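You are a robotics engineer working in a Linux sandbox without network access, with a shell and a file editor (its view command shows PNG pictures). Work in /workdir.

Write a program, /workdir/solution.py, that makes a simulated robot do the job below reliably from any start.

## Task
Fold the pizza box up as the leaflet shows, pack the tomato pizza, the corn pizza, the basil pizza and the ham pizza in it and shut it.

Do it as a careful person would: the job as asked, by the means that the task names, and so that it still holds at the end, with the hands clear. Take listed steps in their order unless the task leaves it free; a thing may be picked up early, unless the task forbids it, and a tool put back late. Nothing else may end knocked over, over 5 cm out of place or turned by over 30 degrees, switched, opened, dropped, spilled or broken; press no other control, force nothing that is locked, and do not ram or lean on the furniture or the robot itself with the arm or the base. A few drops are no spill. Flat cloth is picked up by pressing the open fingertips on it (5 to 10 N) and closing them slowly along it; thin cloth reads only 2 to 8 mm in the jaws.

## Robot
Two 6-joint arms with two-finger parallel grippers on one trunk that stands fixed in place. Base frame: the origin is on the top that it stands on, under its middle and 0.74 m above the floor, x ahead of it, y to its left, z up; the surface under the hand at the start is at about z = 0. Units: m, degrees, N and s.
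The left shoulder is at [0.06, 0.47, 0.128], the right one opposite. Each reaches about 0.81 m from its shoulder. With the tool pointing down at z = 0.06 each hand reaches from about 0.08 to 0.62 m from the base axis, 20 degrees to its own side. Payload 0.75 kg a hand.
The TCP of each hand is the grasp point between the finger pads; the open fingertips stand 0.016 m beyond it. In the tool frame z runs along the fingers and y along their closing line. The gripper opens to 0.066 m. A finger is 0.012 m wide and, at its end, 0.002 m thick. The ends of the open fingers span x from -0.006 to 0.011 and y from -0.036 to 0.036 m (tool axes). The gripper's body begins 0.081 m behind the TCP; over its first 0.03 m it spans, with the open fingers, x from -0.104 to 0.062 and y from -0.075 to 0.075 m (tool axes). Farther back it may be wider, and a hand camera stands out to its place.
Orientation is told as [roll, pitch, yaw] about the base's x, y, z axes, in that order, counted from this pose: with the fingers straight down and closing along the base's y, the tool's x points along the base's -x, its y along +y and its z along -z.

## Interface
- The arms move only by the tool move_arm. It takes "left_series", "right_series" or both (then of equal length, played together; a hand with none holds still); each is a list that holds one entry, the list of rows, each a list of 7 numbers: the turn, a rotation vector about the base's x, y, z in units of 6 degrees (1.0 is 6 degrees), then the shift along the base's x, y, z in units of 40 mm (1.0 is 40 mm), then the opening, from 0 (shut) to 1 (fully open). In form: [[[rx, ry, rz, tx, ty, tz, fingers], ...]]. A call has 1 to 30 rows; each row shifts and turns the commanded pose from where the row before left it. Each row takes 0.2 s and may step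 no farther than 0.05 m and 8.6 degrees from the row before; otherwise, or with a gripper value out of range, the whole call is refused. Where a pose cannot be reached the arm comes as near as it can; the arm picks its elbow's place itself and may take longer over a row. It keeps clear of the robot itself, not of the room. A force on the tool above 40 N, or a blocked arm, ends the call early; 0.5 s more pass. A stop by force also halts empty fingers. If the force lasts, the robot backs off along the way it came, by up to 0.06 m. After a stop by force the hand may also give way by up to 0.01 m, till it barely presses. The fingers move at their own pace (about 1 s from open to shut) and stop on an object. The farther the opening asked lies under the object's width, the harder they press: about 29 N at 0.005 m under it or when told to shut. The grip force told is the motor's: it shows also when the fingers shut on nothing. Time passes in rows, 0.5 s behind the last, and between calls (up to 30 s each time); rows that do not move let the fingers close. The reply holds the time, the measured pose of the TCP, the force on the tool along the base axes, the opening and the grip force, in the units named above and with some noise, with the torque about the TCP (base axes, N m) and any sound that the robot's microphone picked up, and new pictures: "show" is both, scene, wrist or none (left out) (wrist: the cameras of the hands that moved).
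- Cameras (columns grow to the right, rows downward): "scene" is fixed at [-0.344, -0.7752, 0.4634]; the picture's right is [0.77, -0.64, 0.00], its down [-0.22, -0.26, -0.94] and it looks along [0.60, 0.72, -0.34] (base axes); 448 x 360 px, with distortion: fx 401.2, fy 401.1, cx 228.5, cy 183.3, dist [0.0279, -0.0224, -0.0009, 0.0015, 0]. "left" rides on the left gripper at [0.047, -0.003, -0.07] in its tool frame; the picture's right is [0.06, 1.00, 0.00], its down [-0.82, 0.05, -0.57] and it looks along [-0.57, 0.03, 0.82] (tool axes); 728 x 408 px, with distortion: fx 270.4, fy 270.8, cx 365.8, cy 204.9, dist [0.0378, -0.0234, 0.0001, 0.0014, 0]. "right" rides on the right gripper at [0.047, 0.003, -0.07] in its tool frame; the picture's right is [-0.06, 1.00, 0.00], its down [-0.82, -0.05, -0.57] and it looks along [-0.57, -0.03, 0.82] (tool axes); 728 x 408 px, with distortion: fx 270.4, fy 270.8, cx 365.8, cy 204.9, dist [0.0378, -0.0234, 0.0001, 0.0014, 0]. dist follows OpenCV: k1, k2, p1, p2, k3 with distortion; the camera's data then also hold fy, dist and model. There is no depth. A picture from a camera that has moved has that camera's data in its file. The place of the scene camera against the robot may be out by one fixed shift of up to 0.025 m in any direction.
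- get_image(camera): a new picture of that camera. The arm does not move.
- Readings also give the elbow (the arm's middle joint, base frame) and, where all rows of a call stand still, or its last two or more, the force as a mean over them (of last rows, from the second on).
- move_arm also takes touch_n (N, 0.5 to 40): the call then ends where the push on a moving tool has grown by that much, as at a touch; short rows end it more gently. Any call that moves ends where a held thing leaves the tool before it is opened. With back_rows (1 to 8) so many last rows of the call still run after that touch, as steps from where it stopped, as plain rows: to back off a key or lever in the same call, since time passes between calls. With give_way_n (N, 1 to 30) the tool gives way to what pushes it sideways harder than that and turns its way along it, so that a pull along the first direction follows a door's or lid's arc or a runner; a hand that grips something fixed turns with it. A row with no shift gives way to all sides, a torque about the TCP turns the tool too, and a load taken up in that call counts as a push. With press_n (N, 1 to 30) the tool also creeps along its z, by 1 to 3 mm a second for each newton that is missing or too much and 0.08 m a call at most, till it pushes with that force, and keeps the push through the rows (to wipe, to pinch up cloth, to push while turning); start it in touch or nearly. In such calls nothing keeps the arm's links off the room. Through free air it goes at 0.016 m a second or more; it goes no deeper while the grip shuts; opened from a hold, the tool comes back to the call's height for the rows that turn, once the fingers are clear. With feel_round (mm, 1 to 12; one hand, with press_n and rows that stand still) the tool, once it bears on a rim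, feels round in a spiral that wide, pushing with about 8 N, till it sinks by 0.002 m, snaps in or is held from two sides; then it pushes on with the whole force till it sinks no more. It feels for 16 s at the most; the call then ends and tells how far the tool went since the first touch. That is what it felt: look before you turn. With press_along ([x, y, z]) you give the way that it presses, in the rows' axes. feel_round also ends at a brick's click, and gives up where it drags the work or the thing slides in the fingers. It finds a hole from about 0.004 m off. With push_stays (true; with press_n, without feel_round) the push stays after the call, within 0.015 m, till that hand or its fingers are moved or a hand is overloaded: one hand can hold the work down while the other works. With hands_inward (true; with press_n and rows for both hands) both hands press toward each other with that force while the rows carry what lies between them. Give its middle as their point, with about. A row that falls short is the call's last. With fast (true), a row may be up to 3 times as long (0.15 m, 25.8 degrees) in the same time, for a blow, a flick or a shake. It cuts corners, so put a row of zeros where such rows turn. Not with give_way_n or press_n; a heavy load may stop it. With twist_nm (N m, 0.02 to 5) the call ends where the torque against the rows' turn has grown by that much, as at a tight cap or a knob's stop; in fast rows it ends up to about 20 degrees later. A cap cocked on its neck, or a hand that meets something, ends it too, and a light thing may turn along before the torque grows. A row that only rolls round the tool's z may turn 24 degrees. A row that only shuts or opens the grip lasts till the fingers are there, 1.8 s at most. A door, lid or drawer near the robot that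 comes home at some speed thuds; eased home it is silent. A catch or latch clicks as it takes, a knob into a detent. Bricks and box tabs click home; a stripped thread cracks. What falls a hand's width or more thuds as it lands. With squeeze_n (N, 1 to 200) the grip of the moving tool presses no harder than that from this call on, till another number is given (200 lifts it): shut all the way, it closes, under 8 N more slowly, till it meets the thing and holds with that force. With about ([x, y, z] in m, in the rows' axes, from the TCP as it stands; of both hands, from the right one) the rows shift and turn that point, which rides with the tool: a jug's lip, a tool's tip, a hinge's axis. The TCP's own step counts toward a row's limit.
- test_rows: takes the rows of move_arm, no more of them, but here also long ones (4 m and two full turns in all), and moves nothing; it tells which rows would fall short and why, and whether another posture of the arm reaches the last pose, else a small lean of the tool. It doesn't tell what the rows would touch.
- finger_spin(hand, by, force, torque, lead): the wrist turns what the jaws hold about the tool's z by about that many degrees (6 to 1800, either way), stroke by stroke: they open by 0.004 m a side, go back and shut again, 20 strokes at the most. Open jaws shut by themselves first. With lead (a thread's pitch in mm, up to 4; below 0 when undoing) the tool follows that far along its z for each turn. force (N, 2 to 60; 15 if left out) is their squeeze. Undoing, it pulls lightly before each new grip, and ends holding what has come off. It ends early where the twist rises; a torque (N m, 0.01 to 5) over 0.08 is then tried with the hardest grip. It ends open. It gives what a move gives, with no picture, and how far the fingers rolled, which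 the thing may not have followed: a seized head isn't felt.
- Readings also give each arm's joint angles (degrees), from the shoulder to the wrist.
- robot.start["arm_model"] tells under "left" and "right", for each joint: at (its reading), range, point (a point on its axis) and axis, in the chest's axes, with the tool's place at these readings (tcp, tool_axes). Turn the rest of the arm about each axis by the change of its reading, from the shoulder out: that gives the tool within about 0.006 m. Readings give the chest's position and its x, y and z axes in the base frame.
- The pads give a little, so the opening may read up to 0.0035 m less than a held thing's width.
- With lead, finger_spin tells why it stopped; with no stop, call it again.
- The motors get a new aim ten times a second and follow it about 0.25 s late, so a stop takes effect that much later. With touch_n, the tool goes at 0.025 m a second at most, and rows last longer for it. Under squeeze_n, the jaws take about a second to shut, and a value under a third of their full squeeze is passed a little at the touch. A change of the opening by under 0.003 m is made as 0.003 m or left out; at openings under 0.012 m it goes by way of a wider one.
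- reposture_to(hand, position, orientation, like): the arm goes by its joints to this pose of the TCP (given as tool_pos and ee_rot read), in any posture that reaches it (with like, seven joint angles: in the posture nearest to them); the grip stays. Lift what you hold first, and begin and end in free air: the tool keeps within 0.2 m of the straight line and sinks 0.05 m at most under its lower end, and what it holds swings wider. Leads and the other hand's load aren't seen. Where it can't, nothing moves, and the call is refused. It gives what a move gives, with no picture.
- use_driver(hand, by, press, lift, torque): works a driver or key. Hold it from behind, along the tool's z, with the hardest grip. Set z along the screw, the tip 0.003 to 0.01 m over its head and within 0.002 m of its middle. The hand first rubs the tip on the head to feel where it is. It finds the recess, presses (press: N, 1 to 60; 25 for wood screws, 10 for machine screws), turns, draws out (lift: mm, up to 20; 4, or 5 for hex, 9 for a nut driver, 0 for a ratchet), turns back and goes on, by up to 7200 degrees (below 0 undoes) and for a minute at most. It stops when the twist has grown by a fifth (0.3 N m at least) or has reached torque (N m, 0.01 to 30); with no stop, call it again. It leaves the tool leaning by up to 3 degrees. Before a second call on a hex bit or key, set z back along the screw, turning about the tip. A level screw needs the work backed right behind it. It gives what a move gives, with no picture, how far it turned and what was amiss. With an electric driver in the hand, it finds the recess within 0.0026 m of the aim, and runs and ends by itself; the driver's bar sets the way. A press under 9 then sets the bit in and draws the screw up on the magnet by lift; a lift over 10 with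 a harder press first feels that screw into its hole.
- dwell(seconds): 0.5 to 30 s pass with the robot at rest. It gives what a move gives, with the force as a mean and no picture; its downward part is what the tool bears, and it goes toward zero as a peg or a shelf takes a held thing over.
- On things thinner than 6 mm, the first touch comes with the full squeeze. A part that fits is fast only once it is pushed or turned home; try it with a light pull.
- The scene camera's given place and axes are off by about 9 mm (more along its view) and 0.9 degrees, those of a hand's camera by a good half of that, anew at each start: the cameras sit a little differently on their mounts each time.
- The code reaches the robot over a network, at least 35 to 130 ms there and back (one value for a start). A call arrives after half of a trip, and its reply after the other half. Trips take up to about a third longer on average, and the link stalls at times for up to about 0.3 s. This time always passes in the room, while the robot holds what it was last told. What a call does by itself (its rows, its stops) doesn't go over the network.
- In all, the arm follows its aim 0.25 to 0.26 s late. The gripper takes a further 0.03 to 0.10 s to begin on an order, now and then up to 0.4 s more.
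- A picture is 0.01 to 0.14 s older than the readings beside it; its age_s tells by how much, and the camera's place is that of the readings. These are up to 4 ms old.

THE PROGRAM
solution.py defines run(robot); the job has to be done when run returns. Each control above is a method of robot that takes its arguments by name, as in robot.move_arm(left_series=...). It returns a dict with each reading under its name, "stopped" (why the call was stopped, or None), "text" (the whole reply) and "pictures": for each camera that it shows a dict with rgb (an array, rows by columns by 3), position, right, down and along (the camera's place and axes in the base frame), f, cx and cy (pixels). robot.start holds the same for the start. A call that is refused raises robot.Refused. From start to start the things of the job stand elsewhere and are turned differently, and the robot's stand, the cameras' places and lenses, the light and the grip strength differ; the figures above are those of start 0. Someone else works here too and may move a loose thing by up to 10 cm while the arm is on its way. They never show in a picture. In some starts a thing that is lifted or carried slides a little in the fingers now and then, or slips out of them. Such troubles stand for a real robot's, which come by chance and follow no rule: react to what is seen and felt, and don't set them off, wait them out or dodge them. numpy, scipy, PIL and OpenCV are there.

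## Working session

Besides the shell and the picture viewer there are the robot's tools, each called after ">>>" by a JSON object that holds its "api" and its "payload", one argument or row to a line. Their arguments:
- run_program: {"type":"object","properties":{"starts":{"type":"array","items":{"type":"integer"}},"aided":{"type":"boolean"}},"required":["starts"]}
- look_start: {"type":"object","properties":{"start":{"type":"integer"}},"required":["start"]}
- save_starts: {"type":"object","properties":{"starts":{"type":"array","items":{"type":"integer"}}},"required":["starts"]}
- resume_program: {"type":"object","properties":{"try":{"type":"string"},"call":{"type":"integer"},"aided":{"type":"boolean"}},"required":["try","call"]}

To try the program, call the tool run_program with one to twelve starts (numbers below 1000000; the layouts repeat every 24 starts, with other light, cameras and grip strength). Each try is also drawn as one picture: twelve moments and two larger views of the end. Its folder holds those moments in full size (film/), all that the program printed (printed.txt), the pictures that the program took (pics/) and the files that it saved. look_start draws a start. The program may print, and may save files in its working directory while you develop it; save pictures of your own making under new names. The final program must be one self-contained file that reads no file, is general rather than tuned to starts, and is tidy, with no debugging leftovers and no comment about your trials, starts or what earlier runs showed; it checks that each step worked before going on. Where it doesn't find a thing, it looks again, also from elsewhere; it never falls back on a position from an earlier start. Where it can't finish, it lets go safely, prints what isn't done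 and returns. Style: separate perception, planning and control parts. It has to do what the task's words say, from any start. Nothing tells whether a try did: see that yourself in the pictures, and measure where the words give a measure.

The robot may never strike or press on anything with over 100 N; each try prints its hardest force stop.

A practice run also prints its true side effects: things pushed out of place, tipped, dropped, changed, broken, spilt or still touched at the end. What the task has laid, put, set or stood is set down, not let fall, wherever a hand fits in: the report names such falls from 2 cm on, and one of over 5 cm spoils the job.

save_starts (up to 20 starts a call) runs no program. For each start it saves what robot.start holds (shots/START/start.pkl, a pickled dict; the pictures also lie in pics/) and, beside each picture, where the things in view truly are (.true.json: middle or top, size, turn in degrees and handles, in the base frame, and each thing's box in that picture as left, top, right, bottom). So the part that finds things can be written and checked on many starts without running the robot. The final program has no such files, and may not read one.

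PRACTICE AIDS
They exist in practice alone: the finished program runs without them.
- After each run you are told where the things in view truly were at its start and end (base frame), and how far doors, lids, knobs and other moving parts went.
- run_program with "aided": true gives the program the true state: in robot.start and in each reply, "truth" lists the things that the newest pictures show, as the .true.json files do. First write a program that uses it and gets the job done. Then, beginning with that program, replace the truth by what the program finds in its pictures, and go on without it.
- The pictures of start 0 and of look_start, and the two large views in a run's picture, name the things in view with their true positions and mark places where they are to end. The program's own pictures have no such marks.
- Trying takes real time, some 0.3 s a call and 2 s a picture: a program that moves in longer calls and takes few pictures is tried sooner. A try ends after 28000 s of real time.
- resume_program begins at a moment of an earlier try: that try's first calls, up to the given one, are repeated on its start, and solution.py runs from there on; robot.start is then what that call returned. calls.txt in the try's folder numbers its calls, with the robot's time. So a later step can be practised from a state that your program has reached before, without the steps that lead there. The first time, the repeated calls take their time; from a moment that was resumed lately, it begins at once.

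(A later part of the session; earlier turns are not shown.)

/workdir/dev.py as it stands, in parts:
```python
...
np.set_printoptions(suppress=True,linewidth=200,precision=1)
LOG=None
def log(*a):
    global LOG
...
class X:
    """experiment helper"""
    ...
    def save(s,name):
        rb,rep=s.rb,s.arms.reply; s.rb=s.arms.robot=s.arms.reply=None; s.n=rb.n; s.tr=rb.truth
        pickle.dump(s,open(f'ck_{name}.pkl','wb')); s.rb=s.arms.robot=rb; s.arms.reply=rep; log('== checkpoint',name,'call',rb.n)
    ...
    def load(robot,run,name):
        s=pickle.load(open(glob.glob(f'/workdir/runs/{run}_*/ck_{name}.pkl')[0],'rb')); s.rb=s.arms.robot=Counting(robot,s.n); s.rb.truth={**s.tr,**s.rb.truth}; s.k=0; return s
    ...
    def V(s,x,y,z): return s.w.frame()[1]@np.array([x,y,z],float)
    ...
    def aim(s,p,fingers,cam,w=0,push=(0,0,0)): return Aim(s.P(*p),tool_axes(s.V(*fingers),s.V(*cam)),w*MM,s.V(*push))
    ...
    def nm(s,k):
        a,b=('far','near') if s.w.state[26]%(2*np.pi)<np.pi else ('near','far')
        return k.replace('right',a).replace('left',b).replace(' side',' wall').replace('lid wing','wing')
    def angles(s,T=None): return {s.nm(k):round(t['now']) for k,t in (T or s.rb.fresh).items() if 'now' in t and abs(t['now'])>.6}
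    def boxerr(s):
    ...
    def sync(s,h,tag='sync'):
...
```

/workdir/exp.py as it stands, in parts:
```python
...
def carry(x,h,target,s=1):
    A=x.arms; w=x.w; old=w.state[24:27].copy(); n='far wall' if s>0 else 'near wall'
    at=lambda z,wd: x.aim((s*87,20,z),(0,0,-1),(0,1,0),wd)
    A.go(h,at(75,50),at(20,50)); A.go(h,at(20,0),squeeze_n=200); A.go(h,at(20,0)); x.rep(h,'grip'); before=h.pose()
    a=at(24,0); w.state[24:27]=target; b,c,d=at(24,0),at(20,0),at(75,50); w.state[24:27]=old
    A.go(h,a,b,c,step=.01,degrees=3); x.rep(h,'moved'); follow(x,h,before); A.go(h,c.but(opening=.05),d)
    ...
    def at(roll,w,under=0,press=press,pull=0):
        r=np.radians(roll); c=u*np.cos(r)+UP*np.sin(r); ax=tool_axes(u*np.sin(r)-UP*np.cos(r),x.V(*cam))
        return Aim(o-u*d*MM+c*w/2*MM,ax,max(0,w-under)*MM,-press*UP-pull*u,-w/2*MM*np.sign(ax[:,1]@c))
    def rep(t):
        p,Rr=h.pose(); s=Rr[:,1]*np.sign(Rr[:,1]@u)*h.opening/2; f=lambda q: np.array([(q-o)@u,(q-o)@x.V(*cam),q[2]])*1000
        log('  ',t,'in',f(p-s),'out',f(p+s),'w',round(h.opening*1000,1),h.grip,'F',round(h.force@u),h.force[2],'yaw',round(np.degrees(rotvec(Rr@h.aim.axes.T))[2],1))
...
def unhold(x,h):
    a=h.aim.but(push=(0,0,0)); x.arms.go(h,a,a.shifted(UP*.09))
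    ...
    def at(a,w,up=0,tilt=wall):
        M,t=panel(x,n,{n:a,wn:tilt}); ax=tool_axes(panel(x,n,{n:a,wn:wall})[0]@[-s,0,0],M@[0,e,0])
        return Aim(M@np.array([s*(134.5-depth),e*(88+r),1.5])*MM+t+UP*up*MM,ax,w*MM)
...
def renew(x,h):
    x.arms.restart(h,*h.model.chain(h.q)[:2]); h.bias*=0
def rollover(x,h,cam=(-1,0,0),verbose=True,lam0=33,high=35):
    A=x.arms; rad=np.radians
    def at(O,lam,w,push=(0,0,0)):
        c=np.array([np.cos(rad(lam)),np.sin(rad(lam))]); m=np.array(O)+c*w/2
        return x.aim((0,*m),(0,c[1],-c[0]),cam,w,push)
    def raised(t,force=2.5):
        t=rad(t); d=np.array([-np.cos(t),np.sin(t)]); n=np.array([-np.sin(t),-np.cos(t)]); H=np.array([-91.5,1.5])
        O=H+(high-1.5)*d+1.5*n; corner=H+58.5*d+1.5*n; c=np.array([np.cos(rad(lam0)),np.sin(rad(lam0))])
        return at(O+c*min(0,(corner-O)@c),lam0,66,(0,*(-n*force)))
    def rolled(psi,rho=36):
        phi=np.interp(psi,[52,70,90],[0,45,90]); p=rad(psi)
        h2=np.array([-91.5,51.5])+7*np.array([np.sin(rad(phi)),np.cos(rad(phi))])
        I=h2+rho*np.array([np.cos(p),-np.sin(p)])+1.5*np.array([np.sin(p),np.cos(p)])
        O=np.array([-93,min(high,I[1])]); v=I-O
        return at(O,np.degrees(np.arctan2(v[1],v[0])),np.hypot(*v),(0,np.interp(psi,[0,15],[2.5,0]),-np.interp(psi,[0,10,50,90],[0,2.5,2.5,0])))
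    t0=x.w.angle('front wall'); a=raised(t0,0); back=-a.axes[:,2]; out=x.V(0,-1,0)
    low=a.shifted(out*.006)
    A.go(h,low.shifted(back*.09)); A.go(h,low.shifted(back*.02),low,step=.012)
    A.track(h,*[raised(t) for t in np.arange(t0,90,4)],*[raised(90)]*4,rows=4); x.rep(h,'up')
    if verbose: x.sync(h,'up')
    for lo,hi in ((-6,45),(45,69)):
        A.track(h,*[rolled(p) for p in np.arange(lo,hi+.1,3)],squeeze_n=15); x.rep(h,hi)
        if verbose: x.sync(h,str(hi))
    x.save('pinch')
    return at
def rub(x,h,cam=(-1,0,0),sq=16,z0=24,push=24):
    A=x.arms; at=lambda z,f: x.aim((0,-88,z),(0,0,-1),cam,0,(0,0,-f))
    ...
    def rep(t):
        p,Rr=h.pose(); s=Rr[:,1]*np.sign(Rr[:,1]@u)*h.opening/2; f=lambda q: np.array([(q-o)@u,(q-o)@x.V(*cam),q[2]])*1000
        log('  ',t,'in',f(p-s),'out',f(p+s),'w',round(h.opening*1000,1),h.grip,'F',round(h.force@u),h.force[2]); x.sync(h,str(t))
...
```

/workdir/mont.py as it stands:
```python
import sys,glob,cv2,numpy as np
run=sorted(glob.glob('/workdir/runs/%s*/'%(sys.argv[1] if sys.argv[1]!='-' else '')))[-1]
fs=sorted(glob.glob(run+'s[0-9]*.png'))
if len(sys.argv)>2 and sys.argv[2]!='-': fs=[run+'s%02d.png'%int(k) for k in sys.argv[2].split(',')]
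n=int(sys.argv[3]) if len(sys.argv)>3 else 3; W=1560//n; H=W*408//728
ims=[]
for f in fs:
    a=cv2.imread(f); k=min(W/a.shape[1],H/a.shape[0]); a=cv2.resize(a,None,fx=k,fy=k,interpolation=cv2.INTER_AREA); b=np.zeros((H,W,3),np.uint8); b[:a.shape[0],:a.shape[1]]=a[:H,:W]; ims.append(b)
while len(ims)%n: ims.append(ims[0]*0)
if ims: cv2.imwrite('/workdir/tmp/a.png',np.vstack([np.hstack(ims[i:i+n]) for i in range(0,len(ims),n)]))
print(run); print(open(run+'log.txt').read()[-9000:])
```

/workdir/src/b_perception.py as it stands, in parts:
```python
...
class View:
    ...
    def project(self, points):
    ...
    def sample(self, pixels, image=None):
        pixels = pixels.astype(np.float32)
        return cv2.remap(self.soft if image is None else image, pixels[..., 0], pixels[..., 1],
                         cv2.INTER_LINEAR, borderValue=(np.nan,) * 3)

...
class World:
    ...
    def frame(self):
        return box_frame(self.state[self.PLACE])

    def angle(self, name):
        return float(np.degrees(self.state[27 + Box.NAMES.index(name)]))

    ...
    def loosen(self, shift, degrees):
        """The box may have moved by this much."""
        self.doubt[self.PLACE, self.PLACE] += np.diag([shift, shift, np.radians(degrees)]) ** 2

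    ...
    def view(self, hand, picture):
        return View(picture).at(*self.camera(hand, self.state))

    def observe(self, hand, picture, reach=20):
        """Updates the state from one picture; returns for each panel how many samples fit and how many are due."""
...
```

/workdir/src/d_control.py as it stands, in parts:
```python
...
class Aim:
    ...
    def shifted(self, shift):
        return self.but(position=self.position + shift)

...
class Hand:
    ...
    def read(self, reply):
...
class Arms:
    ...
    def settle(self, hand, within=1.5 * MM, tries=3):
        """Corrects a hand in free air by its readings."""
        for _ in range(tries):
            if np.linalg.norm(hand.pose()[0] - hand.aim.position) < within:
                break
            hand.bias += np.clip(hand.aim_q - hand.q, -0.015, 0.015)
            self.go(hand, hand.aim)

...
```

>>> {"api": "resume_program", "payload": {
  "try": "038_start0",
  "call": 233,
  "aided": true
}}

```text
start 0: the program ran to its end; ended at 463 s after 26 calls; force stops 0; side effects: none; picture: runs/044_start0/film.png
truly, at the start (base frame, m): pizza box middle [0.188, 0.071, 0.002], turned 29.0 degrees; tomato pizza middle [0.112, -0.203, 0.021], turned -85.0 degrees; pizza box inside top [0.187, 0.072, 0.003], turned 29.0 degrees; corn pizza middle [0.115, -0.297, 0.021], turned -2.0 degrees; basil pizza middle [0.219, -0.292, 0.021], turned 94.0 degrees; ham pizza middle [0.215, -0.198, 0.021], turned 179.0 degrees; pizza box right lid wing middle [0.164, 0.322, 0.002], turned to 0.0 degrees (shut 90.0, open 0.0); wooden serving board middle [0.165, -0.247, 0.006], turned -88.0 degrees; pizza box right back ear middle [0.229, 0.227, 0.002], turned to 0.0 degrees (shut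 90.0, open 0.0); leaflet middle [0.462, 0.102, 0.133], turned -88.0 degrees
truly, at the end (base frame, m): pizza box middle [0.21, 0.12, 0.002], turned -2.0 degrees; tomato pizza middle [0.112, -0.203, 0.021], turned -85.0 degrees; pizza box inside top [0.21, 0.122, 0.003], turned -2.0 degrees; corn pizza middle [0.115, -0.297, 0.021], turned -2.0 degrees; basil pizza middle [0.219, -0.292, 0.021], turned 94.0 degrees; ham pizza middle [0.215, -0.198, 0.021], turned 179.0 degrees; pizza box right front ear middle [0.265, 0.028, 0.028], turned to 86.4 degrees (shut 90.0, open 0.0); pizza box left front ear middle [0.147, 0.033, 0.029], turned to 87.9 degrees (shut 90.0, open 0.0); pizza box front wall middle [0.205, 0.003, 0.002], turned to -0.1 degrees (shut 90.0, open 0.0); pizza box wall top middle [0.204, -0.025, 0.002], turned to 0.4 degrees (shut 90.0, open 0.0); pizza box inner wall middle [0.203, -0.053, 0.002], turned to 1.8 degrees (shut 90.0, open 0.0); pizza box right side middle [0.298, 0.116, 0.027], turned to 87.2 degrees (shut 90.0, open 0.0); pizza box left side middle [0.121, 0.124, 0.027], turned to 85.2 degrees (shut 90.0, open 0.0); wooden serving board middle [0.165, -0.247, 0.006], turned -88.0 degrees; leaflet middle [0.462, 0.102, 0.133], turned -88.0 degrees; pizza box back wall middle [0.215, 0.237, 0.002], turned to 0.0 degrees (shut 90.0, open 0.0)
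truly, parts that move: pizza box right lid wing turns from 90 (shut) to 0 (open) degrees: 0 at the start, 0 to 0 on the way, 0 at the end; pizza box right back ear turns from 90 (shut) to 0 (open) degrees: 0 at the start, -30.8 to 0 on the way, -30.8 at the end; pizza box back wall turns from 90 (shut) to 0 (open) degrees: 0.1 at the start, 0 to 0.1 on the way, 0 at the end; pizza box right side turns from 90 (shut) to 0 (open) degrees: 87.2 at the start, 87.2 to 87.2 on the way, 87.2 at the end; pizza box left back ear turns from 90 (shut) to 0 (open) degrees: -29.5 at the start, -29.5 to -29.5 on the way, -29.5 at the end; pizza box left side turns from 90 (shut) to 0 (open) degrees: 85.2 at the start, 85.2 to 85.2 on the way, 85.2 at the end; pizza box left front ear turns from 90 (shut) to 0 (open) degrees: 88.1 at the start, 87.9 to 88.1 on the way, 87.9 at the end; pizza box right front ear turns from 90 (shut) to 0 (open) degrees: 86.6 at the start, 86.4 to 86.6 on the way, 86.4 at the end
```

```bash
cd /workdir && python3 mont.py - - 4 | cut -c1-190
```

```text
/workdir/runs/044_start0/
   sync 0 sync {'front w': 0.2, 'wall to': -0.1, 'inner w': -0.0} box [ 0.  -1.   0.5] 0.0 tilt 0
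   sq in [-3.7  0.1  2.3] out [48.7  0.2 -0.4] w 52.4 9.4 F 10 16.5
   sync 1 sq {'inner w': 0.1, 'wall to': 0.2, 'front w': -0.0} box [0.8 6.  0.5] 0.0 tilt 0
   2 in [-9.   0.3  2.2] out [42.3  0.6  2.5] w 51.3 5.8 F 7 12.8
   sync 2 2 {'inner w': 2.8, 'wall to': 1.2, 'front w': -0.1} box [0.8 7.  0.5] 0.0 tilt 0
   4 in [-9.3  0.3  2.2] out [41.9  0.7  4.6] w 51.3 6.3 F 0 15.9
   sync 3 4 {'inner w': 4.6, 'wall to': 1.7, 'front w': -0.1} box [0.  0.  0.5] 0.0 tilt 0
   7 in [-9.   0.2  2.7] out [42.   0.6  7.7] w 51.3 5.2 F 0 15.4
   sync 4 7 {'inner w': 6.3, 'wall to': 3.2, 'front w': -0.1} box [0.  0.  0.5] 0.0 tilt 0
   10 in [-9.4  0.3  2.6] out [41.4  0.6  9.9] w 51.3 5.5 F 0 16.5
   sync 5 10 {'inner w': 7.7, 'wall to': 4.5, 'front w': -0.2} box [0.  0.  0.5] 0.0 tilt 0
   14 in [-9.3  0.1  2.8] out [40.4  0.4 13.8] w 50.9 5.2 F 2 14.6
   sync 6 14 {'inner w': 9.7, 'wall to': 6.7, 'front w': -0.2} box [0.  0.  0.5] 0.0 tilt 0
   20 in [-9.7  0.1  2.9] out [38.6  0.4 19.1] w 50.9 5.3 F 4 14.8
   sync 7 20 {'inner w': 12.8, 'wall to': 10.1, 'front w': -0.2} box [0.  0.  0.5] 0.0 tilt 0
   28 in [-9.9 -0.1  3.2] out [35.4  0.5 25.4] w 50.5 3.9 F 4 15.3
   sync 8 28 {'inner w': 18.0, 'wall to': 12.6, 'front w': -0.2} box [0.  0.  0.5] 0.0 tilt 0
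   sync 9 sync {'front w': -0.1, 'wall to': 0.4, 'inner w': 1.8} box [1.  0.  0.5] 0.0 tilt 0
```

```bash
cd /workdir && cat >> exp.py <<'E'
def rub(x,h,cam=(-1,0,0),sq=11,z0=32,push=16):
    A=x.arms; at=lambda z,f,w=0: x.aim((0,-88,z),(0,0,-1),cam,w,(0,0,-f))
    h.bias*=0; A.go(h,at(z0-6,0),squeeze_n=200); A.go(h,h.aim); x.rep(h,'pinch'); x.sync(h,'pinch')
    A.go(h,at(z0-6,0),squeeze_n=sq); x.rep(h,'soft'); x.sync(h,'soft')
    for z,f in ((z0-6,push),(18,push),(10,push),(6,push+4),(6,push+8)):
        A.go(h,at(z,f),step=.003); x.rep(h,z); x.sync(h,'rub')
    x.rb.dwell(seconds=6); x.sync(h,'rub')
    A.go(h,at(10,0,14),at(10,0,50)); x.sync(h,'open')
E
cat > solution.py <<'E'
import sys; sys.path.insert(0,'/workdir')
from exp import *
def run(robot):
    x=X.load(robot,'042','pinch'); A=x.arms; F,L=x.F,x.L
    x.angles=lambda T=None: {k[:7]:t['now'] for k,t in x.rb.fresh.items() if 'now' in t and k in('front wall','wall top','inner wall')}
    rub(x,F)
E
```

```text
(no output)
```

>>> {"api": "resume_program", "payload": {
  "try": "042_start0",
  "call": 322,
  "aided": true
}}

```text
start 0: the program ran to its end; ended at 624 s after 19 calls; force stops 0; side effects: pizza box is still touched; pizza box inner is still touched; picture: runs/045_start0/film.png
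truly, at the start (base frame, m): pizza box middle [0.188, 0.071, 0.002], turned 29.0 degrees; tomato pizza middle [0.112, -0.203, 0.021], turned -85.0 degrees; pizza box inside top [0.187, 0.072, 0.003], turned 29.0 degrees; corn pizza middle [0.115, -0.297, 0.021], turned -2.0 degrees; basil pizza middle [0.219, -0.292, 0.021], turned 94.0 degrees; ham pizza middle [0.215, -0.198, 0.021], turned 179.0 degrees; pizza box right lid wing middle [0.164, 0.322, 0.002], turned to 0.0 degrees (shut 90.0, open 0.0); wooden serving board middle [0.165, -0.247, 0.006], turned -88.0 degrees; pizza box right back ear middle [0.229, 0.227, 0.002], turned to 0.0 degrees (shut 90.0, open 0.0); leaflet middle [0.462, 0.102, 0.133], turned -88.0 degrees
truly, at the end (base frame, m): pizza box middle [0.206, 0.085, 0.001], turned -1.0 degrees; tomato pizza middle [0.112, -0.203, 0.021], turned -85.0 degrees; pizza box inside top [0.206, 0.087, 0.003], turned -1.0 degrees; corn pizza middle [0.115, -0.297, 0.021], turned -2.0 degrees; basil pizza middle [0.219, -0.292, 0.021], turned 94.0 degrees; ham pizza middle [0.215, -0.198, 0.021], turned 179.0 degrees; pizza box front wall middle [0.205, -0.007, 0.027], turned to 88.1 degrees (shut 90.0, open 0.0); pizza box inner wall middle [0.205, 0.009, 0.036], turned to 108.8 degrees (shut 90.0, open 0.0); pizza box wall top middle [0.205, -0.006, 0.054], turned to 41.5 degrees (shut 90.0, open 0.0); pizza box right front ear middle [0.263, -0.004, 0.027], turned to 89.5 degrees (shut 90.0, open 0.0); pizza box left front ear middle [0.147, -0.002, 0.028], turned to 89.4 degrees (shut 90.0, open 0.0); pizza box back wall middle [0.208, 0.202, 0.002], turned to 0.2 degrees (shut 90.0, open 0.0); pizza box right side middle [0.293, 0.084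, 0.027], turned to 88.8 degrees (shut 90.0, open 0.0); pizza box left side middle [0.119, 0.087, 0.027], turned to 87.9 degrees (shut 90.0, open 0.0); pizza box right back ear middle [0.309, 0.196, 0.026], turned to -30.6 degrees (shut 90.0, open 0.0); pizza box left back ear middle [0.107, 0.2, 0.026], turned to -29.3 degrees (shut 90.0, open 0.0)
truly, parts that move: pizza box right lid wing turns from 90 (shut) to 0 (open) degrees: 0 at the start, 0 to 0 on the way, 0 at the end; pizza box right back ear turns from 90 (shut) to 0 (open) degrees: 0 at the start, -30.7 to 0 on the way, -30.6 at the end; pizza box back wall turns from 90 (shut) to 0 (open) degrees: 0.1 at the start, 0.1 to 0.2 on the way, 0.2 at the end; pizza box right side turns from 90 (shut) to 0 (open) degrees: 89.4 at the start, 88.5 to 89.4 on the way, 88.8 at the end; pizza box left side turns from 90 (shut) to 0 (open) degrees: 85.2 at the start, 85.1 to 87.9 on the way, 87.9 at the end; pizza box left back ear turns from 90 (shut) to 0 (open) degrees: -29.4 at the start, -29.4 to -29.3 on the way, -29.3 at the end; pizza box right front ear turns from 90 (shut) to 0 (open) degrees: 85.7 at the start, 85.7 to 91.4 on the way, 89.5 at the end; pizza box left front ear turns from 90 (shut) to 0 (open) degrees: 87.4 at the start, 87.4 to 90.6 on the way, 89.4 at the end
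```

```bash
cd /workdir && python3 mont.py - - 4 | cut -c1-130; grep -A22 -e '--- 331' runs/045*/texts.txt | cut -c1-200
```

```text
/workdir/runs/045_start0/
pinch F tip [  0.3 -85.   31.2] err [0.3 3.  5.2] [ 0.9 -0.3  0.5] w 13.3 20.2 force [0.9 2.3 4.7]
   sync 0 pinch {'wall to': 38.5, 'inner w': 125.8, 'front w': 90.5} box [ 0.   0.  -0.5] 0.0 tilt 0
soft F tip [  0.2 -85.2  31.1] err [0.2 2.8 5.1] [ 1.  -0.3  0.5] w 12.9 12.6 force [-0.   1.6  5.7]
   sync 1 soft {'wall to': 40.5, 'inner w': 124.8, 'front w': 90.5} box [ 0.   0.  -0.5] 0.0 tilt 0
26 F tip [  0.  -86.6  19.8] err [ 0.   1.4 -6.2] [ 0.4 -0.   0.5] w 11.0 9.0 force [ 0.3  5.  12. ]
   sync 2 rub {'inner w': 123.0, 'front w': 90.6, 'wall to': 52.6} box [ 0.   0.  -0.5] 0.0 tilt 0
18 F tip [ -0.2 -87.5  11.7] err [-0.2  0.5 -6.3] [0.1 0.1 0.6] w 8.7 10.0 force [-0.6  4.8 12. ]
   sync 3 rub {'front w': 90.5, 'inner w': 120.2, 'wall to': 59.2} box [ 0.   0.  -0.5] 0.0 tilt 0
10 F tip [  0.1 -87.6   6.4] err [ 0.1  0.4 -3.6] [ 0.3 -0.1  0.6] w 9.1 9.8 force [ 0.1  4.9 14.2]
   sync 4 rub {'front w': 90.5, 'inner w': 119.6, 'wall to': 59.8} box [ 0.   0.  -0.5] 0.0 tilt 0
6 F tip [ -0.1 -87.5   2.6] err [-0.1  0.5 -3.4] [ 0.3 -0.1  0.6] w 9.1 9.7 force [-1.6  3.6 17.7]
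   sync 5 rub {'front w': 90.5, 'inner w': 119.4, 'wall to': 60.0} box [ 0.   0.  -0.5] 0.0 tilt 0
6 F tip [ -0.1 -87.5   2.6] err [-0.1  0.5 -3.4] [ 0.3 -0.1  0.6] w 8.7 9.8 force [-0.9  2.1 23.8]
   sync 6 rub {'front w': 90.5, 'inner w': 119.4, 'wall to': 60.0} box [ 0.   0.  -0.5] 0.0 tilt 0
   sync 7 rub {'front w': 90.5, 'inner w': 119.4, 'wall to': 60.0} box [ 0.   0.  -0.5] 0.0 tilt 0
   sync 8 open {'front w': 88.1, 'inner w': 108.9, 'wall to': 41.5} box [-1.  -0.  -0.5] 0.0 tilt 0

--- 331 get_image
taken
--- 332 move_arm
time: 611.4
left_tool_pos: [0.208, 0.1418, 0.0203]
left_ee_rot: [0.3, -30.1, -92.3]
left_wrist_force: [2.0, -4.3, 19.1]
left_moment: [-0.07, 0.38, 0.16]
left_gripper_width: 0.065
left_finger_force: 0.0
left_joint angles: [56.5, 4.1, 0.0, 135.9, 50.1, 22.2, -80.0]
left_elbow: [0.1051, 0.403, 0.423]
right_tool_pos: [0.2121, -0.012, 0.0256]
right_ee_rot: [-1.6, 1.6, -0.2]
right_wrist_force: [0.2, 4.9, 14.2]
right_moment: [0.01, 0.06, 0.02]
right_gripper_width: 0.0091
right_finger_force: 9.8
right_joint angles: [71.2, 33.4, 0.0, 80.2, 1.2, 68.4, 70.9]
right_elbow: [0.1291, -0.267, 0.3461]
right joints allow a turn about the tool's z of: [100.0, -240.0]
chest position: [0.0002, -0.0001, 0.128]
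chest axes: [[1.0, 0.0, 0.0002], [0.0, 1.0, 0.0001], [-0.0002, -0.0001, 1.0]]
```

```bash
cd /workdir && python3 - <<'E'
s=open('exp.py').read()
s=s.replace("def rollover(x,h,cam=(-1,0,0),verbose=True,lam0=33,high=35):","def rollover(x,h,cam=(-1,0,0),verbose=True,lam0=33,high=35,along=50):")
s=s.replace("return x.aim((0,*m),(0,c[1],-c[0]),cam,w,push)","return x.aim((along,*m),(0,c[1],-c[0]),cam,w,push)")
s=s.replace("((-6,45),(45,69))","((-6,45),(45,60))")
s=s.replace("""    x.save('pinch')
    return at
""","""    at=lambda z,f: x.aim((along,-88,z),(0,0,-1),cam,0,(0,0,-f))
    h.bias*=.5; A.go(h,at(24,6),squeeze_n=13); A.go(h,at(14,10),step=.004); A.go(h,at(14,0)); x.rep(h,'pinch'); x.sync(h,'pinch')
def seat(x,h,along=-58,f=28):
    A=x.arms; at=lambda z,f=0: x.aim((along,-84.5,z),(.15,-.2,-1),(0,1,0),3,(0,0,-f))
    A.go(h,at(100).shifted(x.V(0,.06,0)),at(80),at(64)); A.settle(h); x.rep(h,'over'); x.sync(h,'over'); A.go(h,at(57),step=.004)
    for z,p in ((56,8),(55,16),(54,22),(53,f)):
        A.go(h,at(z,p)); x.rep(h,p); x.sync(h,'press')
    A.go(h,at(56,0),at(80),at(100).shifted(x.V(0,.06,0))); h.bias*=0; x.sync(h,'off')
""")
open('exp.py','w').write(s)
E
cat > solution.py <<'E'
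import sys; sys.path.insert(0,'/workdir')
from exp import *
def run(robot):
    x=X.load(robot,'039','front'); A=x.arms; F,L=x.F,x.L
    x.angles=lambda T=None: {k[:7]:t['now'] for k,t in x.rb.fresh.items() if 'now' in t and k in('front wall','wall top','inner wall')}
    rollover(x,F); x.save('pinch')
    unhold(x,L); renew(x,L); seat(x,L); x.rep(F)
    a=x.aim((50,-80,14),(0,0,-1),(-1,0,0),40); A.go(F,F.aim.but(opening=.014),a); x.sync(F,'open'); A.go(F,a.shifted(UP*.1)); x.sync(F,'free'); x.save('rolled')
E
```

```text
(no output)
```

>>> {"api": "resume_program", "payload": {
  "try": "039_start0",
  "call": 298,
  "aided": true
}}

```text
start 0: the program crashed; ended at 604 s after 25 calls; force stops 0; side effects: pizza box is still touched; pizza box front is still touched; pizza box inner is still touched; picture: runs/046_start0/film.png
truly, at the start (base frame, m): pizza box middle [0.188, 0.071, 0.002], turned 29.0 degrees; tomato pizza middle [0.112, -0.203, 0.021], turned -85.0 degrees; pizza box inside top [0.187, 0.072, 0.003], turned 29.0 degrees; corn pizza middle [0.115, -0.297, 0.021], turned -2.0 degrees; basil pizza middle [0.219, -0.292, 0.021], turned 94.0 degrees; ham pizza middle [0.215, -0.198, 0.021], turned 179.0 degrees; pizza box right lid wing middle [0.164, 0.322, 0.002], turned to 0.0 degrees (shut 90.0, open 0.0); wooden serving board middle [0.165, -0.247, 0.006], turned -88.0 degrees; pizza box right back ear middle [0.229, 0.227, 0.002], turned to 0.0 degrees (shut 90.0, open 0.0); leaflet middle [0.462, 0.102, 0.133], turned -88.0 degrees
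truly, at the end (base frame, m): pizza box middle [0.207, 0.085, 0.001], turned -1.0 degrees; tomato pizza middle [0.112, -0.203, 0.021], turned -85.0 degrees; pizza box inside top [0.207, 0.086, 0.003], turned -1.0 degrees; corn pizza middle [0.115, -0.297, 0.021], turned -2.0 degrees; basil pizza middle [0.219, -0.292, 0.021], turned 94.0 degrees; ham pizza middle [0.215, -0.198, 0.021], turned 179.0 degrees; pizza box right front ear middle [0.263, -0.004, 0.026], turned to 90.1 degrees (shut 90.0, open 0.0); pizza box inner wall middle [0.206, 0.001, 0.031], turned to 124.1 degrees (shut 90.0, open 0.0); pizza box front wall middle [0.206, -0.007, 0.027], turned to 90.5 degrees (shut 90.0, open 0.0); pizza box wall top middle [0.206, -0.004, 0.054], turned to 48.9 degrees (shut 90.0, open 0.0); pizza box back wall middle [0.208, 0.201, 0.002], turned to 0.1 degrees (shut 90.0, open 0.0); pizza box right side middle [0.293, 0.084, 0.027], turned to 90.6 degrees (shut 90.0, open 0.0); pizza box left side middle [0.119, 0.086, 0.027], turned to 87.2 degrees (shut 90.0, open 0.0); pizza box left front ear middle [0.147, -0.003, 0.028], turned to 89.9 degrees (shut 90.0, open 0.0); pizza box right back ear middle [0.309, 0.196, 0.027], turned to -30.7 degrees (shut 90.0, open 0.0); pizza box left back ear middle [0.107, 0.198, 0.026], turned to -29.4 degrees (shut 90.0, open 0.0)
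truly, parts that move: pizza box right lid wing turns from 90 (shut) to 0 (open) degrees: 0 at the start, 0 to 0 on the way, 0 at the end; pizza box right back ear turns from 90 (shut) to 0 (open) degrees: 0 at the start, -30.7 to 0 on the way, -30.7 at the end; pizza box back wall turns from 90 (shut) to 0 (open) degrees: 0.1 at the start, 0.1 to 0.1 on the way, 0.1 at the end; pizza box right side turns from 90 (shut) to 0 (open) degrees: 89.4 at the start, 89.4 to 92 on the way, 90.6 at the end; pizza box left side turns from 90 (shut) to 0 (open) degrees: 85.2 at the start, 85.1 to 87.2 on the way, 87.2 at the end; pizza box left back ear turns from 90 (shut) to 0 (open) degrees: -29.4 at the start, -29.4 to -29.4 on the way, -29.4 at the end; pizza box right front ear turns from 90 (shut) to 0 (open) degrees: 85.7 at the start, 85.7 to 98.1 on the way, 90.1 at the end; pizza box left front ear turns from 90 (shut) to 0 (open) degrees: 87.4 at the start, 87.4 to 90 on the way, 89.9 at the end
Traceback (most recent call last):
  File "solution.py", line 6, in run
    rollover(x,F); x.save('pinch')
                   ~~~~~~^^^^^^^^^
  File "/workdir/dev.py", line 28, in save
    pickle.dump(s,open(f'ck_{name}.pkl','wb')); s.rb=s.arms.robot=rb; s.arms.reply=rep; log('== checkpoint',name,'call',rb.n)
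    ~~~~~~~~~~~^^^^^^^^^^^^^^^^^^^^^^^^^^^^^^^
AttributeError: Can't get local object 'run.<locals>.<lambda>'
```

```bash
cd /workdir && python3 mont.py - - 4 | cut -c1-150
```

```text
/workdir/runs/046_start0/
up F tip [ 50.9 -66.   52.8] err [ 0.9 -0.7 -0.2] [-0.1 -0.1 -0. ] w 66.1 1.0 force [-0.9 -5.5 -0.9]
   sync 0 up {'inner w': 86.9, 'wall to': 1.4, 'front w': 87.2} box [ 0.  -1.  -0.5] 0.0 tilt 0
45 F tip [ 49.2 -77.2  36.1] err [-0.8  1.8  2. ] [ 0.3 -0.2  0.3] w 27.0 2.0 force [-1.8 -5.8  3.9]
   sync 1 45 {'wall to': 4.6, 'inner w': 127.6, 'front w': 90.5} box [-0.   1.  -0.5] 0.0 tilt 0
60 F tip [ 49.7 -79.8  32.1] err [-0.3  1.6  4.4] [ 0.4 -0.2  0.1] w 23.9 4.9 force [-0.9 -1.7 10.8]
   sync 2 60 {'wall to': 13.6, 'inner w': 128.3, 'front w': 90.5} box [ 0.   0.  -0.5] 0.0 tilt 0
pinch F tip [ 50.  -85.3  16.7] err [0.  2.7 2.7] [ 0.9 -0.3  0. ] w 12.5 10.5 force [-0.7  1.6 -0.4]
   sync 3 pinch {'inner w': 124.1, 'front w': 90.5, 'wall to': 48.8} box [ 0.   0.  -0.5] 0.0 tilt 0
```

```bash
cd /workdir && python3 - <<'E'
s=open('dev.py').read()
s=s.replace("if 'now' in t and abs(t['now'])>.6}","if 'now' in t and abs(t['now'])>.6 and (not ONLY or any(o in s.nm(k) for o in ONLY))}")
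s=s.replace("LOG=None\n","LOG=None; ONLY=[]\n")
open('dev.py','w').write(s)
s=open('exp.py').read()
s=s.replace("A.go(h,at(24,6),squeeze_n=13); A.go(h,at(14,10),step=.004); A.go(h,at(14,0));","A.go(h,at(24,6),squeeze_n=13); A.go(h,at(12,10),step=.004); A.go(h,at(12,0),at(12,0),squeeze_n=20); A.go(h,at(12,0),squeeze_n=12);")
open('exp.py','w').write(s)
s=open('solution.py').read()
import re
s=re.sub(r"    x.angles=lambda.*\n","    ONLY[:]=['front wall','wall top','inner wall']\n",s)
open('solution.py','w').write(s)
E
```

```text
(no output)
```

>>> {"api": "resume_program", "payload": {
  "try": "039_start0",
  "call": 298,
  "aided": true
}}

```text
start 0: the program ran to its end; ended at 627 s after 50 calls; force stops 0; side effects: pizza box front is still touched; pizza box inner is still touched; picture: runs/047_start0/film.png
truly, at the start (base frame, m): pizza box middle [0.188, 0.071, 0.002], turned 29.0 degrees; tomato pizza middle [0.112, -0.203, 0.021], turned -85.0 degrees; pizza box inside top [0.187, 0.072, 0.003], turned 29.0 degrees; corn pizza middle [0.115, -0.297, 0.021], turned -2.0 degrees; basil pizza middle [0.219, -0.292, 0.021], turned 94.0 degrees; ham pizza middle [0.215, -0.198, 0.021], turned 179.0 degrees; pizza box right lid wing middle [0.164, 0.322, 0.002], turned to 0.0 degrees (shut 90.0, open 0.0); wooden serving board middle [0.165, -0.247, 0.006], turned -88.0 degrees; pizza box right back ear middle [0.229, 0.227, 0.002], turned to 0.0 degrees (shut 90.0, open 0.0); leaflet middle [0.462, 0.102, 0.133], turned -88.0 degrees
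truly, at the end (base frame, m): pizza box middle [0.221, 0.07, 0.072], turned -3.0 degrees; tomato pizza middle [0.112, -0.203, 0.021], turned -85.0 degrees; pizza box inside top [0.221, 0.072, 0.074], turned -3.0 degrees; corn pizza middle [0.115, -0.297, 0.021], turned -2.0 degrees; basil pizza middle [0.219, -0.292, 0.021], turned 94.0 degrees; ham pizza middle [0.215, -0.198, 0.021], turned 179.0 degrees; pizza box left side middle [0.131, 0.079, 0.071], turned to 88.0 degrees (shut 90.0, open 0.0); pizza box inner wall middle [0.204, 0.003, 0.118], turned to 100.9 degrees (shut 90.0, open 0.0); pizza box front wall middle [0.206, -0.018, 0.109], turned to 85.9 degrees (shut 90.0, open 0.0); pizza box wall top middle [0.198, -0.014, 0.135], turned to 38.1 degrees (shut 90.0, open 0.0); pizza box left front ear middle [0.15, -0.01, 0.092], turned to 89.2 degrees (shut 90.0, open 0.0); pizza box right side middle [0.297, 0.07, 0.121], turned to 90.6 degrees (shut 90.0, open 0.0); pizza box left back ear middle [0.129, 0.19, 0.051], turned to -29.3 degrees (shut 90.0, open 0.0); pizza box back wall middle [0.232, 0.185, 0.057], turned to 0.5 degrees (shut 90.0, open 0.0); pizza box right back ear middle [0.321, 0.18, 0.11], turned to -30.6 degrees (shut 90.0, open 0.0); leaflet middle [0.467, 0.101, 0.133], turned -89.0 degrees
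truly, parts that move: pizza box right lid wing turns from 90 (shut) to 0 (open) degrees: 0 at the start, 0 to 0 on the way, 0 at the end; pizza box right back ear turns from 90 (shut) to 0 (open) degrees: 0 at the start, -30.7 to 0 on the way, -30.6 at the end; pizza box back wall turns from 90 (shut) to 0 (open) degrees: 0.1 at the start, -0.1 to 0.5 on the way, 0.5 at the end; pizza box right side turns from 90 (shut) to 0 (open) degrees: 89.4 at the start, 89.4 to 92 on the way, 90.6 at the end; pizza box left side turns from 90 (shut) to 0 (open) degrees: 85.2 at the start, 85.1 to 88 on the way, 88 at the end; pizza box left back ear turns from 90 (shut) to 0 (open) degrees: -29.4 at the start, -29.4 to -29.3 on the way, -29.3 at the end; pizza box right front ear turns from 90 (shut) to 0 (open) degrees: 85.7 at the start, 85.7 to 98.1 on the way, 90 at the end; pizza box left front ear turns from 90 (shut) to 0 (open) degrees: 87.4 at the start, 87.4 to 90 on the way, 89.2 at the end
```

```bash
cd /workdir && python3 mont.py - - 4 | cut -c1-150
```

```text
/workdir/runs/047_start0/
up F tip [ 51.1 -65.8  52.5] err [ 1.1 -0.5 -0.5] [ 0.   0.1 -0.2] w 66.1 1.0 force [-0.6 -5.3 -1.6]
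   sync 0 up {'inner wall': 87, 'wall top': 1, 'front wall': 88} box [ 0.  -1.  -0.5] 0.0 tilt 0
45 F tip [ 49.3 -77.4  35.9] err [-0.7  1.5  1.8] [ 0.1  0.2 -0. ] w 26.6 1.7 force [-1.7 -4.8  2.9]
   sync 1 45 {'wall top': 5, 'inner wall': 128, 'front wall': 90} box [-0.   1.  -0.5] 0.0 tilt 0
  [call 317] stopped in row 3 (right hand): the held thing left the tool; the commanded pose is now the measured one
  [call 319] stopped in row 3 (right hand): the held thing left the tool; the commanded pose is now the measured one
60 F tip [ 50.5 -80.8  32.1] err [0.5 0.6 4.4] [ 0.5 -0.2 -0. ] w 23.6 1.2 force [0.7 2.4 4.9]
   sync 2 60 {'wall top': 13, 'inner wall': 130, 'front wall': 90} box [ 0.  -1.  -0.5] 0.0 tilt 0
pinch F tip [ 49.6 -86.9  12.3] err [-0.4  1.1  0.3] [0.1 0.1 0.2] w 8.7 11.8 force [ 0.5  3.5 -2.2]
   sync 3 pinch {'inner wall': 121, 'front wall': 91, 'wall top': 58} box [ 0.   0.  -0.5] 0.0 tilt 0
== checkpoint pinch call 326
over L tip [-59.5 -82.3  61.4] err [-1.5  2.2 -2.6] [0.5 0.  0.2] w 2.7 0.0 force [-0.7  0.9 -0.8]
   sync 4 over {'inner wall': 120, 'front wall': 90, 'wall top': 59} box [ 2.  -1.   0.5] 0.0 tilt 0
8 L tip [-58.5 -82.7  55.2] err [-0.5  1.8 -0.8] [0.5 0.4 0.8] w 2.7 0.1 force [ 0.5 -1.5  6.9]
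   sync 5 press {'inner wall': 120, 'front wall': 90, 'wall top': 59} box [1.  0.  0.5] 0.0 tilt 0
16 L tip [-59.5 -82.7  55. ] err [-1.5  1.8  0. ] [0.4 0.7 1.1] w 2.3 0.0 force [-0.1 -2.7 16.2]
   sync 6 press {'inner wall': 120, 'front wall': 90, 'wall top': 60} box [0.  0.  0.5] 0.0 tilt 0
22 L tip [-59.6 -82.6  54.9] err [-1.6  1.9  0.9] [0.3 1.2 1.2] w 2.3 0.0 force [ 0.1 -1.1 21.7]
   sync 7 press {'inner wall': 119, 'front wall': 90, 'wall top': 60} box [0.  0.  0.5] 0.0 tilt 0
28 L tip [-59.7 -82.4  54.8] err [-1.7  2.1  1.8] [0.3 1.4 1.4] w 1.9 0.1 force [ 1.2 -3.3 28. ]
   sync 8 press {'inner wall': 119, 'front wall': 90, 'wall top': 61} box [0.  0.  0.5] 0.0 tilt 0
   sync 9 off {'inner wall': 119, 'front wall': 90, 'wall top': 61} box [0.  0.  0.5] -1.0 tilt 0
 F tip [ 50.7 -87.2  12.5] err [ 2.2 -0.9  0.5] [ 0.1  0.1 -0.1] w 8.4 11.7 force [ 0.5  0.6 -0.8]
   sync 10 open {'inner wall': 101, 'front wall': 86, 'wall top': 39} box [ 1.3 -9.   0.5] 0.0 tilt 0
   sync 11 free {'inner wall': 101, 'front wall': 86, 'wall top': 38} box [11.1 -3.6 70.5] -1.0 tilt 19
== checkpoint rolled call 348
```

```bash
cd /workdir && cat > tmp/ortho.py <<'E'
import sys; sys.path.insert(0,'/workdir')
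from dev import *
def ortho(f,x0,x1,y0,y1,z=3,k=8):
    before,state,names=pickle.load(open(f,'rb')); w,h,pic=pickle.loads(before); w.state[24:]=state[24:]
    w.loosen(.002,.5); w.observe(h,pic,reach=8); v=w.view(h,pic); o,A=w.frame()
    X,Y=np.meshgrid(np.arange(x0,x1,1/k),np.arange(y1,y0,-1/k)); P=o+np.stack([X,Y,X*0+z],-1)*MM@A.T
    im=np.nan_to_num(v.sample(v.project(P),v.rgb.astype(np.float32)))[...,::-1]; im=np.clip(im*1.5,0,255).astype(np.uint8).copy()
    for y in range(y0,y1+1,5): r=int((y1-y)*k); cv2.line(im,(0,r),(12,r),(0,0,255)); cv2.putText(im,str(y),(14,r+4),0,.35,(0,255,255))
    print(f,(v.position-o)@A*1000); return im
cv2.imwrite('/workdir/tmp/a.png',np.vstack([ortho(f,-95,95,-105,-70) for f in sys.argv[1:]]))
E
python3 tmp/ortho.py runs/038_start0/sync04.pkl runs/038_start0/sync01.pkl runs/038_start0/sync08.pkl
```

```text
runs/038_start0/sync04.pkl [  -0.1 -166.6  197.7]
runs/038_start0/sync01.pkl [ 46.6 138.8 195. ]
runs/038_start0/sync08.pkl [   1.7 -167.8  195.3]
```

View /workdir/tmp/a.png

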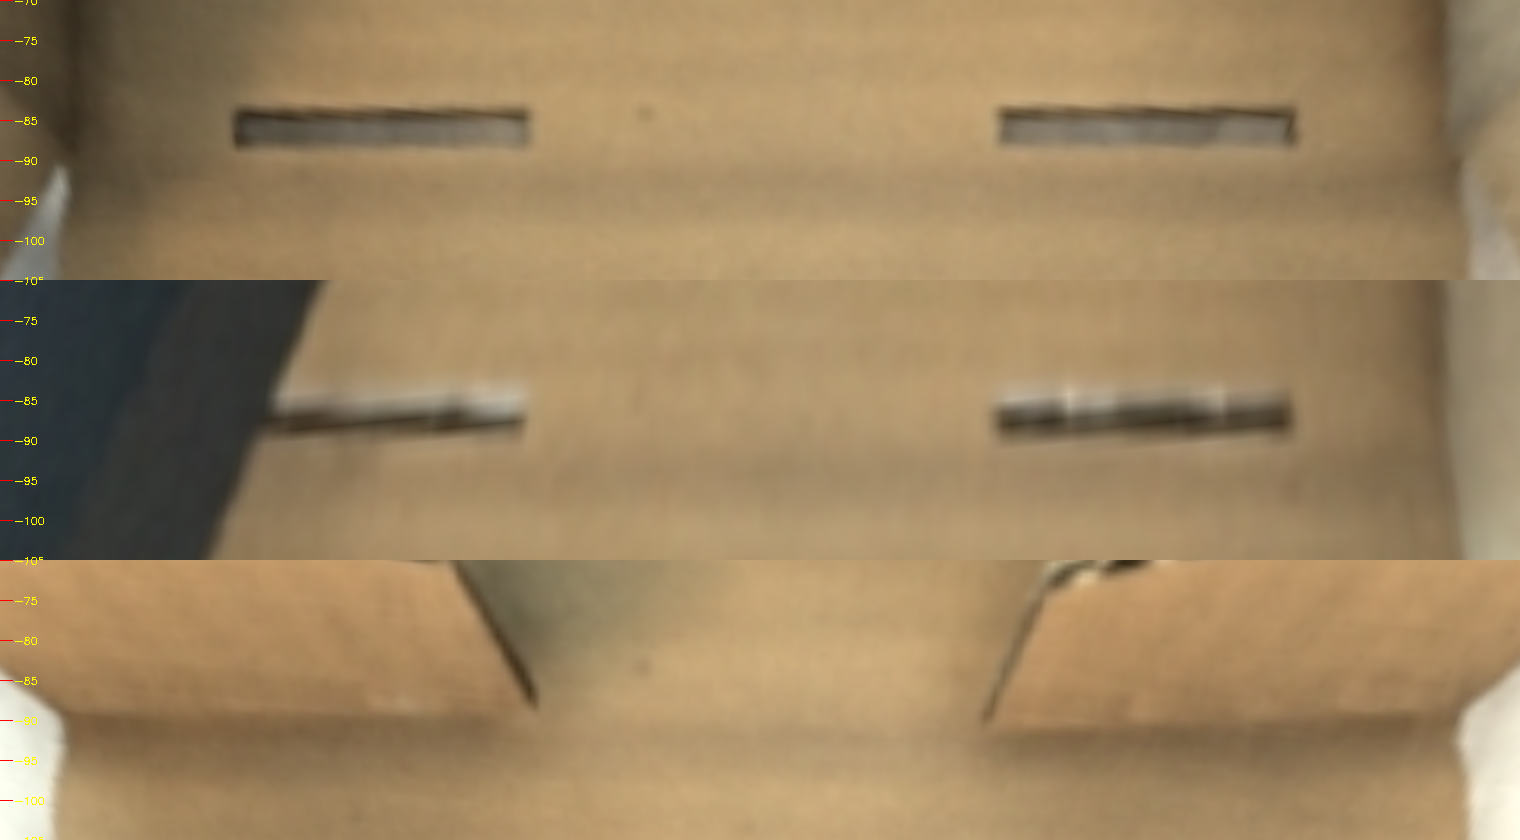

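```bash
cd /workdir && ls runs/047_start0/pics | head; ls runs/*/pics/*.true.json 2>/dev/null | wc -l; python3 - <<'E'
import pickle,sys
sys.path.insert(0,'/workdir')
from dev import *
s=pickle.load(open('runs/047_start0/ck_pinch.pkl','rb'))
for k in ('pizza box','inside','front wall','wall top','inner wall','left front ear','left side'): print(s.tr.get(k))
E
```

```text
366_right.json
366_right.png
374_right.json
374_right.png
380_right.json
380_right.png
385_right.json
385_right.png
392_left.json
392_left.png
0
{'name': 'pizza box', 'centre': [0.207, 0.084, 0.001], 'size': [0.173, 0.183, 0.003], 'yaw': -1.0, 'tilt': 0, 'foot_top_z': [0.0, 0.003]}
{'name': 'pizza box inside', 'top': [0.207, 0.086, 0.003], 'size': [0.146, 0.146], 'yaw': -1.0}
{'name': 'pizza box front wall', 'centre': [0.205, -0.007, 0.027], 'moves': 'turns', 'axis': [-1.0, 0.01, 0.0], 'pivot': [0.205, -0.007, 0.002], 'now': 90.6, 'shut_open': [90.0, 0.0]}
{'name': 'pizza box wall top', 'centre': [0.205, -0.004, 0.053], 'moves': 'turns', 'axis': [-1.0, 0.01, 0.0], 'pivot': [0.205, -0.007, 0.052], 'now': 58.1, 'shut_open': [90.0, 0.0]}
{'name': 'pizza box inner wall', 'centre': [0.205, -0.001, 0.03], 'handles': [[0.205, -0.001, 0.014]], 'moves': 'turns', 'axis': [-1.0, 0.01, 0.0], 'pivot': [0.205, -0.001, 0.055], 'now': 121.1, 'shut_open': [90.0, 0.0]}
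{'name': 'pizza box left front ear', 'centre': [0.147, -0.003, 0.028], 'handles': [[0.17, -0.004, 0.019]], 'moves': 'turns', 'axis': [-0.04, 0.0, 1.0], 'pivot': [0.118, -0.003, 0.027], 'now': 90.0, 'shut_open': [90.0, 0.0]}
{'name': 'pizza box left side', 'centre': [0.119, 0.085, 0.027], 'moves': 'turns', 'axis': [0.01, 1.0, 0.0], 'pivot': [0.12, 0.085, 0.001], 'now': 87.7, 'shut_open': [90.0, 0.0]}
```

```bash
cd /workdir && python3 - <<'E'
import json,glob,numpy as np,collections
D=collections.defaultdict(list)
for d in glob.glob('shots/*/'):
    T={}
    for f in glob.glob(d+'pics/*.true.json'):
        j=json.load(open(f)); 
        for t in (j if isinstance(j,list) else j.get('things',[])): T[t['name']]=t
    if 'pizza box' not in T: continue
    b=T['pizza box']; c=np.array(b['centre'][:2]); a=np.radians(b['yaw']); R=np.array([[np.cos(a),np.sin(a)],[-np.sin(a),np.cos(a)]])
    for k,t in T.items():
        if 'pivot' in t:
            f=lambda p: np.abs(R@(np.array(p[:2])-c))*1000
            D[k.replace('left ','').replace('right ','')].append([*f(t['centre']),*f(t['pivot']),*(f(t['handles'][0]) if 'handles' in t else (0,0))])
for k,v in D.items(): print(k,len(v),np.mean(v,0).round(2))
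E
```

```text
pizza box front ear 18 [111.57 117.45 112.23  88.13 104.42 140.04]
pizza box front wall 9 [  0.62 116.86   0.47  91.5    0.     0.  ]
pizza box wall top 12 [  0.58 145.06   0.65 141.46   0.     0.  ]
pizza box inner wall 14 [  0.83 172.97   0.81 148.51   0.9  189.75]
pizza box side 25 [111.68   0.39  86.45   0.38   0.     0.  ]
pizza box back ear 32 [111.44 116.38 112.19  88.32 104.55 137.85]
pizza box lid wing 27 [101.47 231.68  81.88 228.4  115.94 243.14]
pizza box lid flap 12 [  1.51 335.32   1.36 314.73   1.51 348.8 ]
pizza box lid 14 [  1.12 228.35   0.72 141.66   0.     0.  ]
pizza box back wall 20 [  0.58 116.75   0.62  91.63   0.     0.  ]
```

```bash
cd /workdir && cat > solution.py <<'E'
import sys; sys.path.insert(0,'/workdir')
from exp import *
def run(robot):
    x=X.load(robot,'039','front'); A=x.arms; F,L=x.F,x.L
    at=lambda z,f=0: x.aim((0,-90,z),(0,.35,-1),(0,-1,0),66,(0,0,-f))
    A.go(F,at(110),at(60)); A.settle(F); A.go(F,at(42,3),step=.004); x.rep(F); x.sync(F); A.go(F,at(60),at(110)); F.bias*=0; x.sync(F)
    A.go(F,at(130).shifted(x.V(0,-.1,0)))
    ONLY[:]=['front wall','wall top','inner wall','near wall','far wall']
    rollover(x,F,verbose=False); x.save('pinch')
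    unhold(x,L); renew(x,L); seat(x,L); x.rep(F)
    if x.w.angle('wall top')<70: return
    a=x.aim((50,-80,14),(0,0,-1),(-1,0,0),40); A.go(F,F.aim.but(opening=.014),a); x.sync(F,'open'); A.go(F,a.shifted(UP*.1)); x.sync(F,'free'); x.save('rolled')
E
```

```text
(no output)
```

>>> {"api": "resume_program", "payload": {
  "try": "039_start0",
  "call": 298,
  "aided": true
}}

```text
start 0: the program ran to its end; ended at 629 s after 47 calls; force stops 0; side effects: pizza box front is still touched; pizza box inner is still touched; picture: runs/048_start0/film.png
truly, at the start (base frame, m): pizza box middle [0.188, 0.071, 0.002], turned 29.0 degrees; tomato pizza middle [0.112, -0.203, 0.021], turned -85.0 degrees; pizza box inside top [0.187, 0.072, 0.003], turned 29.0 degrees; corn pizza middle [0.115, -0.297, 0.021], turned -2.0 degrees; basil pizza middle [0.219, -0.292, 0.021], turned 94.0 degrees; ham pizza middle [0.215, -0.198, 0.021], turned 179.0 degrees; pizza box right lid wing middle [0.164, 0.322, 0.002], turned to 0.0 degrees (shut 90.0, open 0.0); wooden serving board middle [0.165, -0.247, 0.006], turned -88.0 degrees; pizza box right back ear middle [0.229, 0.227, 0.002], turned to 0.0 degrees (shut 90.0, open 0.0); leaflet middle [0.462, 0.102, 0.133], turned -88.0 degrees
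truly, at the end (base frame, m): pizza box middle [0.214, 0.084, 0.002], turned -2.0 degrees; tomato pizza middle [0.112, -0.203, 0.021], turned -85.0 degrees; pizza box inside top [0.214, 0.086, 0.003], turned -2.0 degrees; corn pizza middle [0.115, -0.297, 0.021], turned -2.0 degrees; basil pizza middle [0.219, -0.292, 0.021], turned 94.0 degrees; ham pizza middle [0.215, -0.198, 0.021], turned 179.0 degrees; pizza box inner wall middle [0.212, -0.001, 0.03], turned to 118.6 degrees (shut 90.0, open 0.0); pizza box front wall middle [0.211, -0.007, 0.027], turned to 90.5 degrees (shut 90.0, open 0.0); pizza box wall top middle [0.211, -0.004, 0.053], turned to 60.9 degrees (shut 90.0, open 0.0); pizza box right side middle [0.3, 0.082, 0.027], turned to 90.8 degrees (shut 90.0, open 0.0); pizza box left side middle [0.127, 0.086, 0.027], turned to 89.9 degrees (shut 90.0, open 0.0); pizza box left front ear middle [0.154, -0.003, 0.027], turned to 90.0 degrees (shut 90.0, open 0.0); pizza box left back ear middle [0.117, 0.199, 0.026], turned to -29.3 degrees (shut 90.0, open 0.0); pizza box back wall middle [0.217, 0.201, 0.002], turned to 0.0 degrees (shut 90.0, open 0.0); pizza box right back ear middle [0.317, 0.194, 0.027], turned to -30.6 degrees (shut 90.0, open 0.0); leaflet middle [0.467, 0.101, 0.133], turned -89.0 degrees
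truly, parts that move: pizza box right lid wing turns from 90 (shut) to 0 (open) degrees: 0 at the start, 0 to 0 on the way, 0 at the end; pizza box right back ear turns from 90 (shut) to 0 (open) degrees: 0 at the start, -30.7 to 0 on the way, -30.6 at the end; pizza box back wall turns from 90 (shut) to 0 (open) degrees: 0.1 at the start, -0.5 to 0.2 on the way, 0 at the end; pizza box right side turns from 90 (shut) to 0 (open) degrees: 89.4 at the start, 89.4 to 92 on the way, 90.8 at the end; pizza box left side turns from 90 (shut) to 0 (open) degrees: 85.2 at the start, 85.2 to 90.9 on the way, 89.9 at the end; pizza box left back ear turns from 90 (shut) to 0 (open) degrees: -29.4 at the start, -29.4 to -29.3 on the way, -29.3 at the end; pizza box right front ear turns from 90 (shut) to 0 (open) degrees: 85.7 at the start, 85.2 to 97 on the way, 90 at the end; pizza box left front ear turns from 90 (shut) to 0 (open) degrees: 87.4 at the start, 85.9 to 90 on the way, 90 at the end
```

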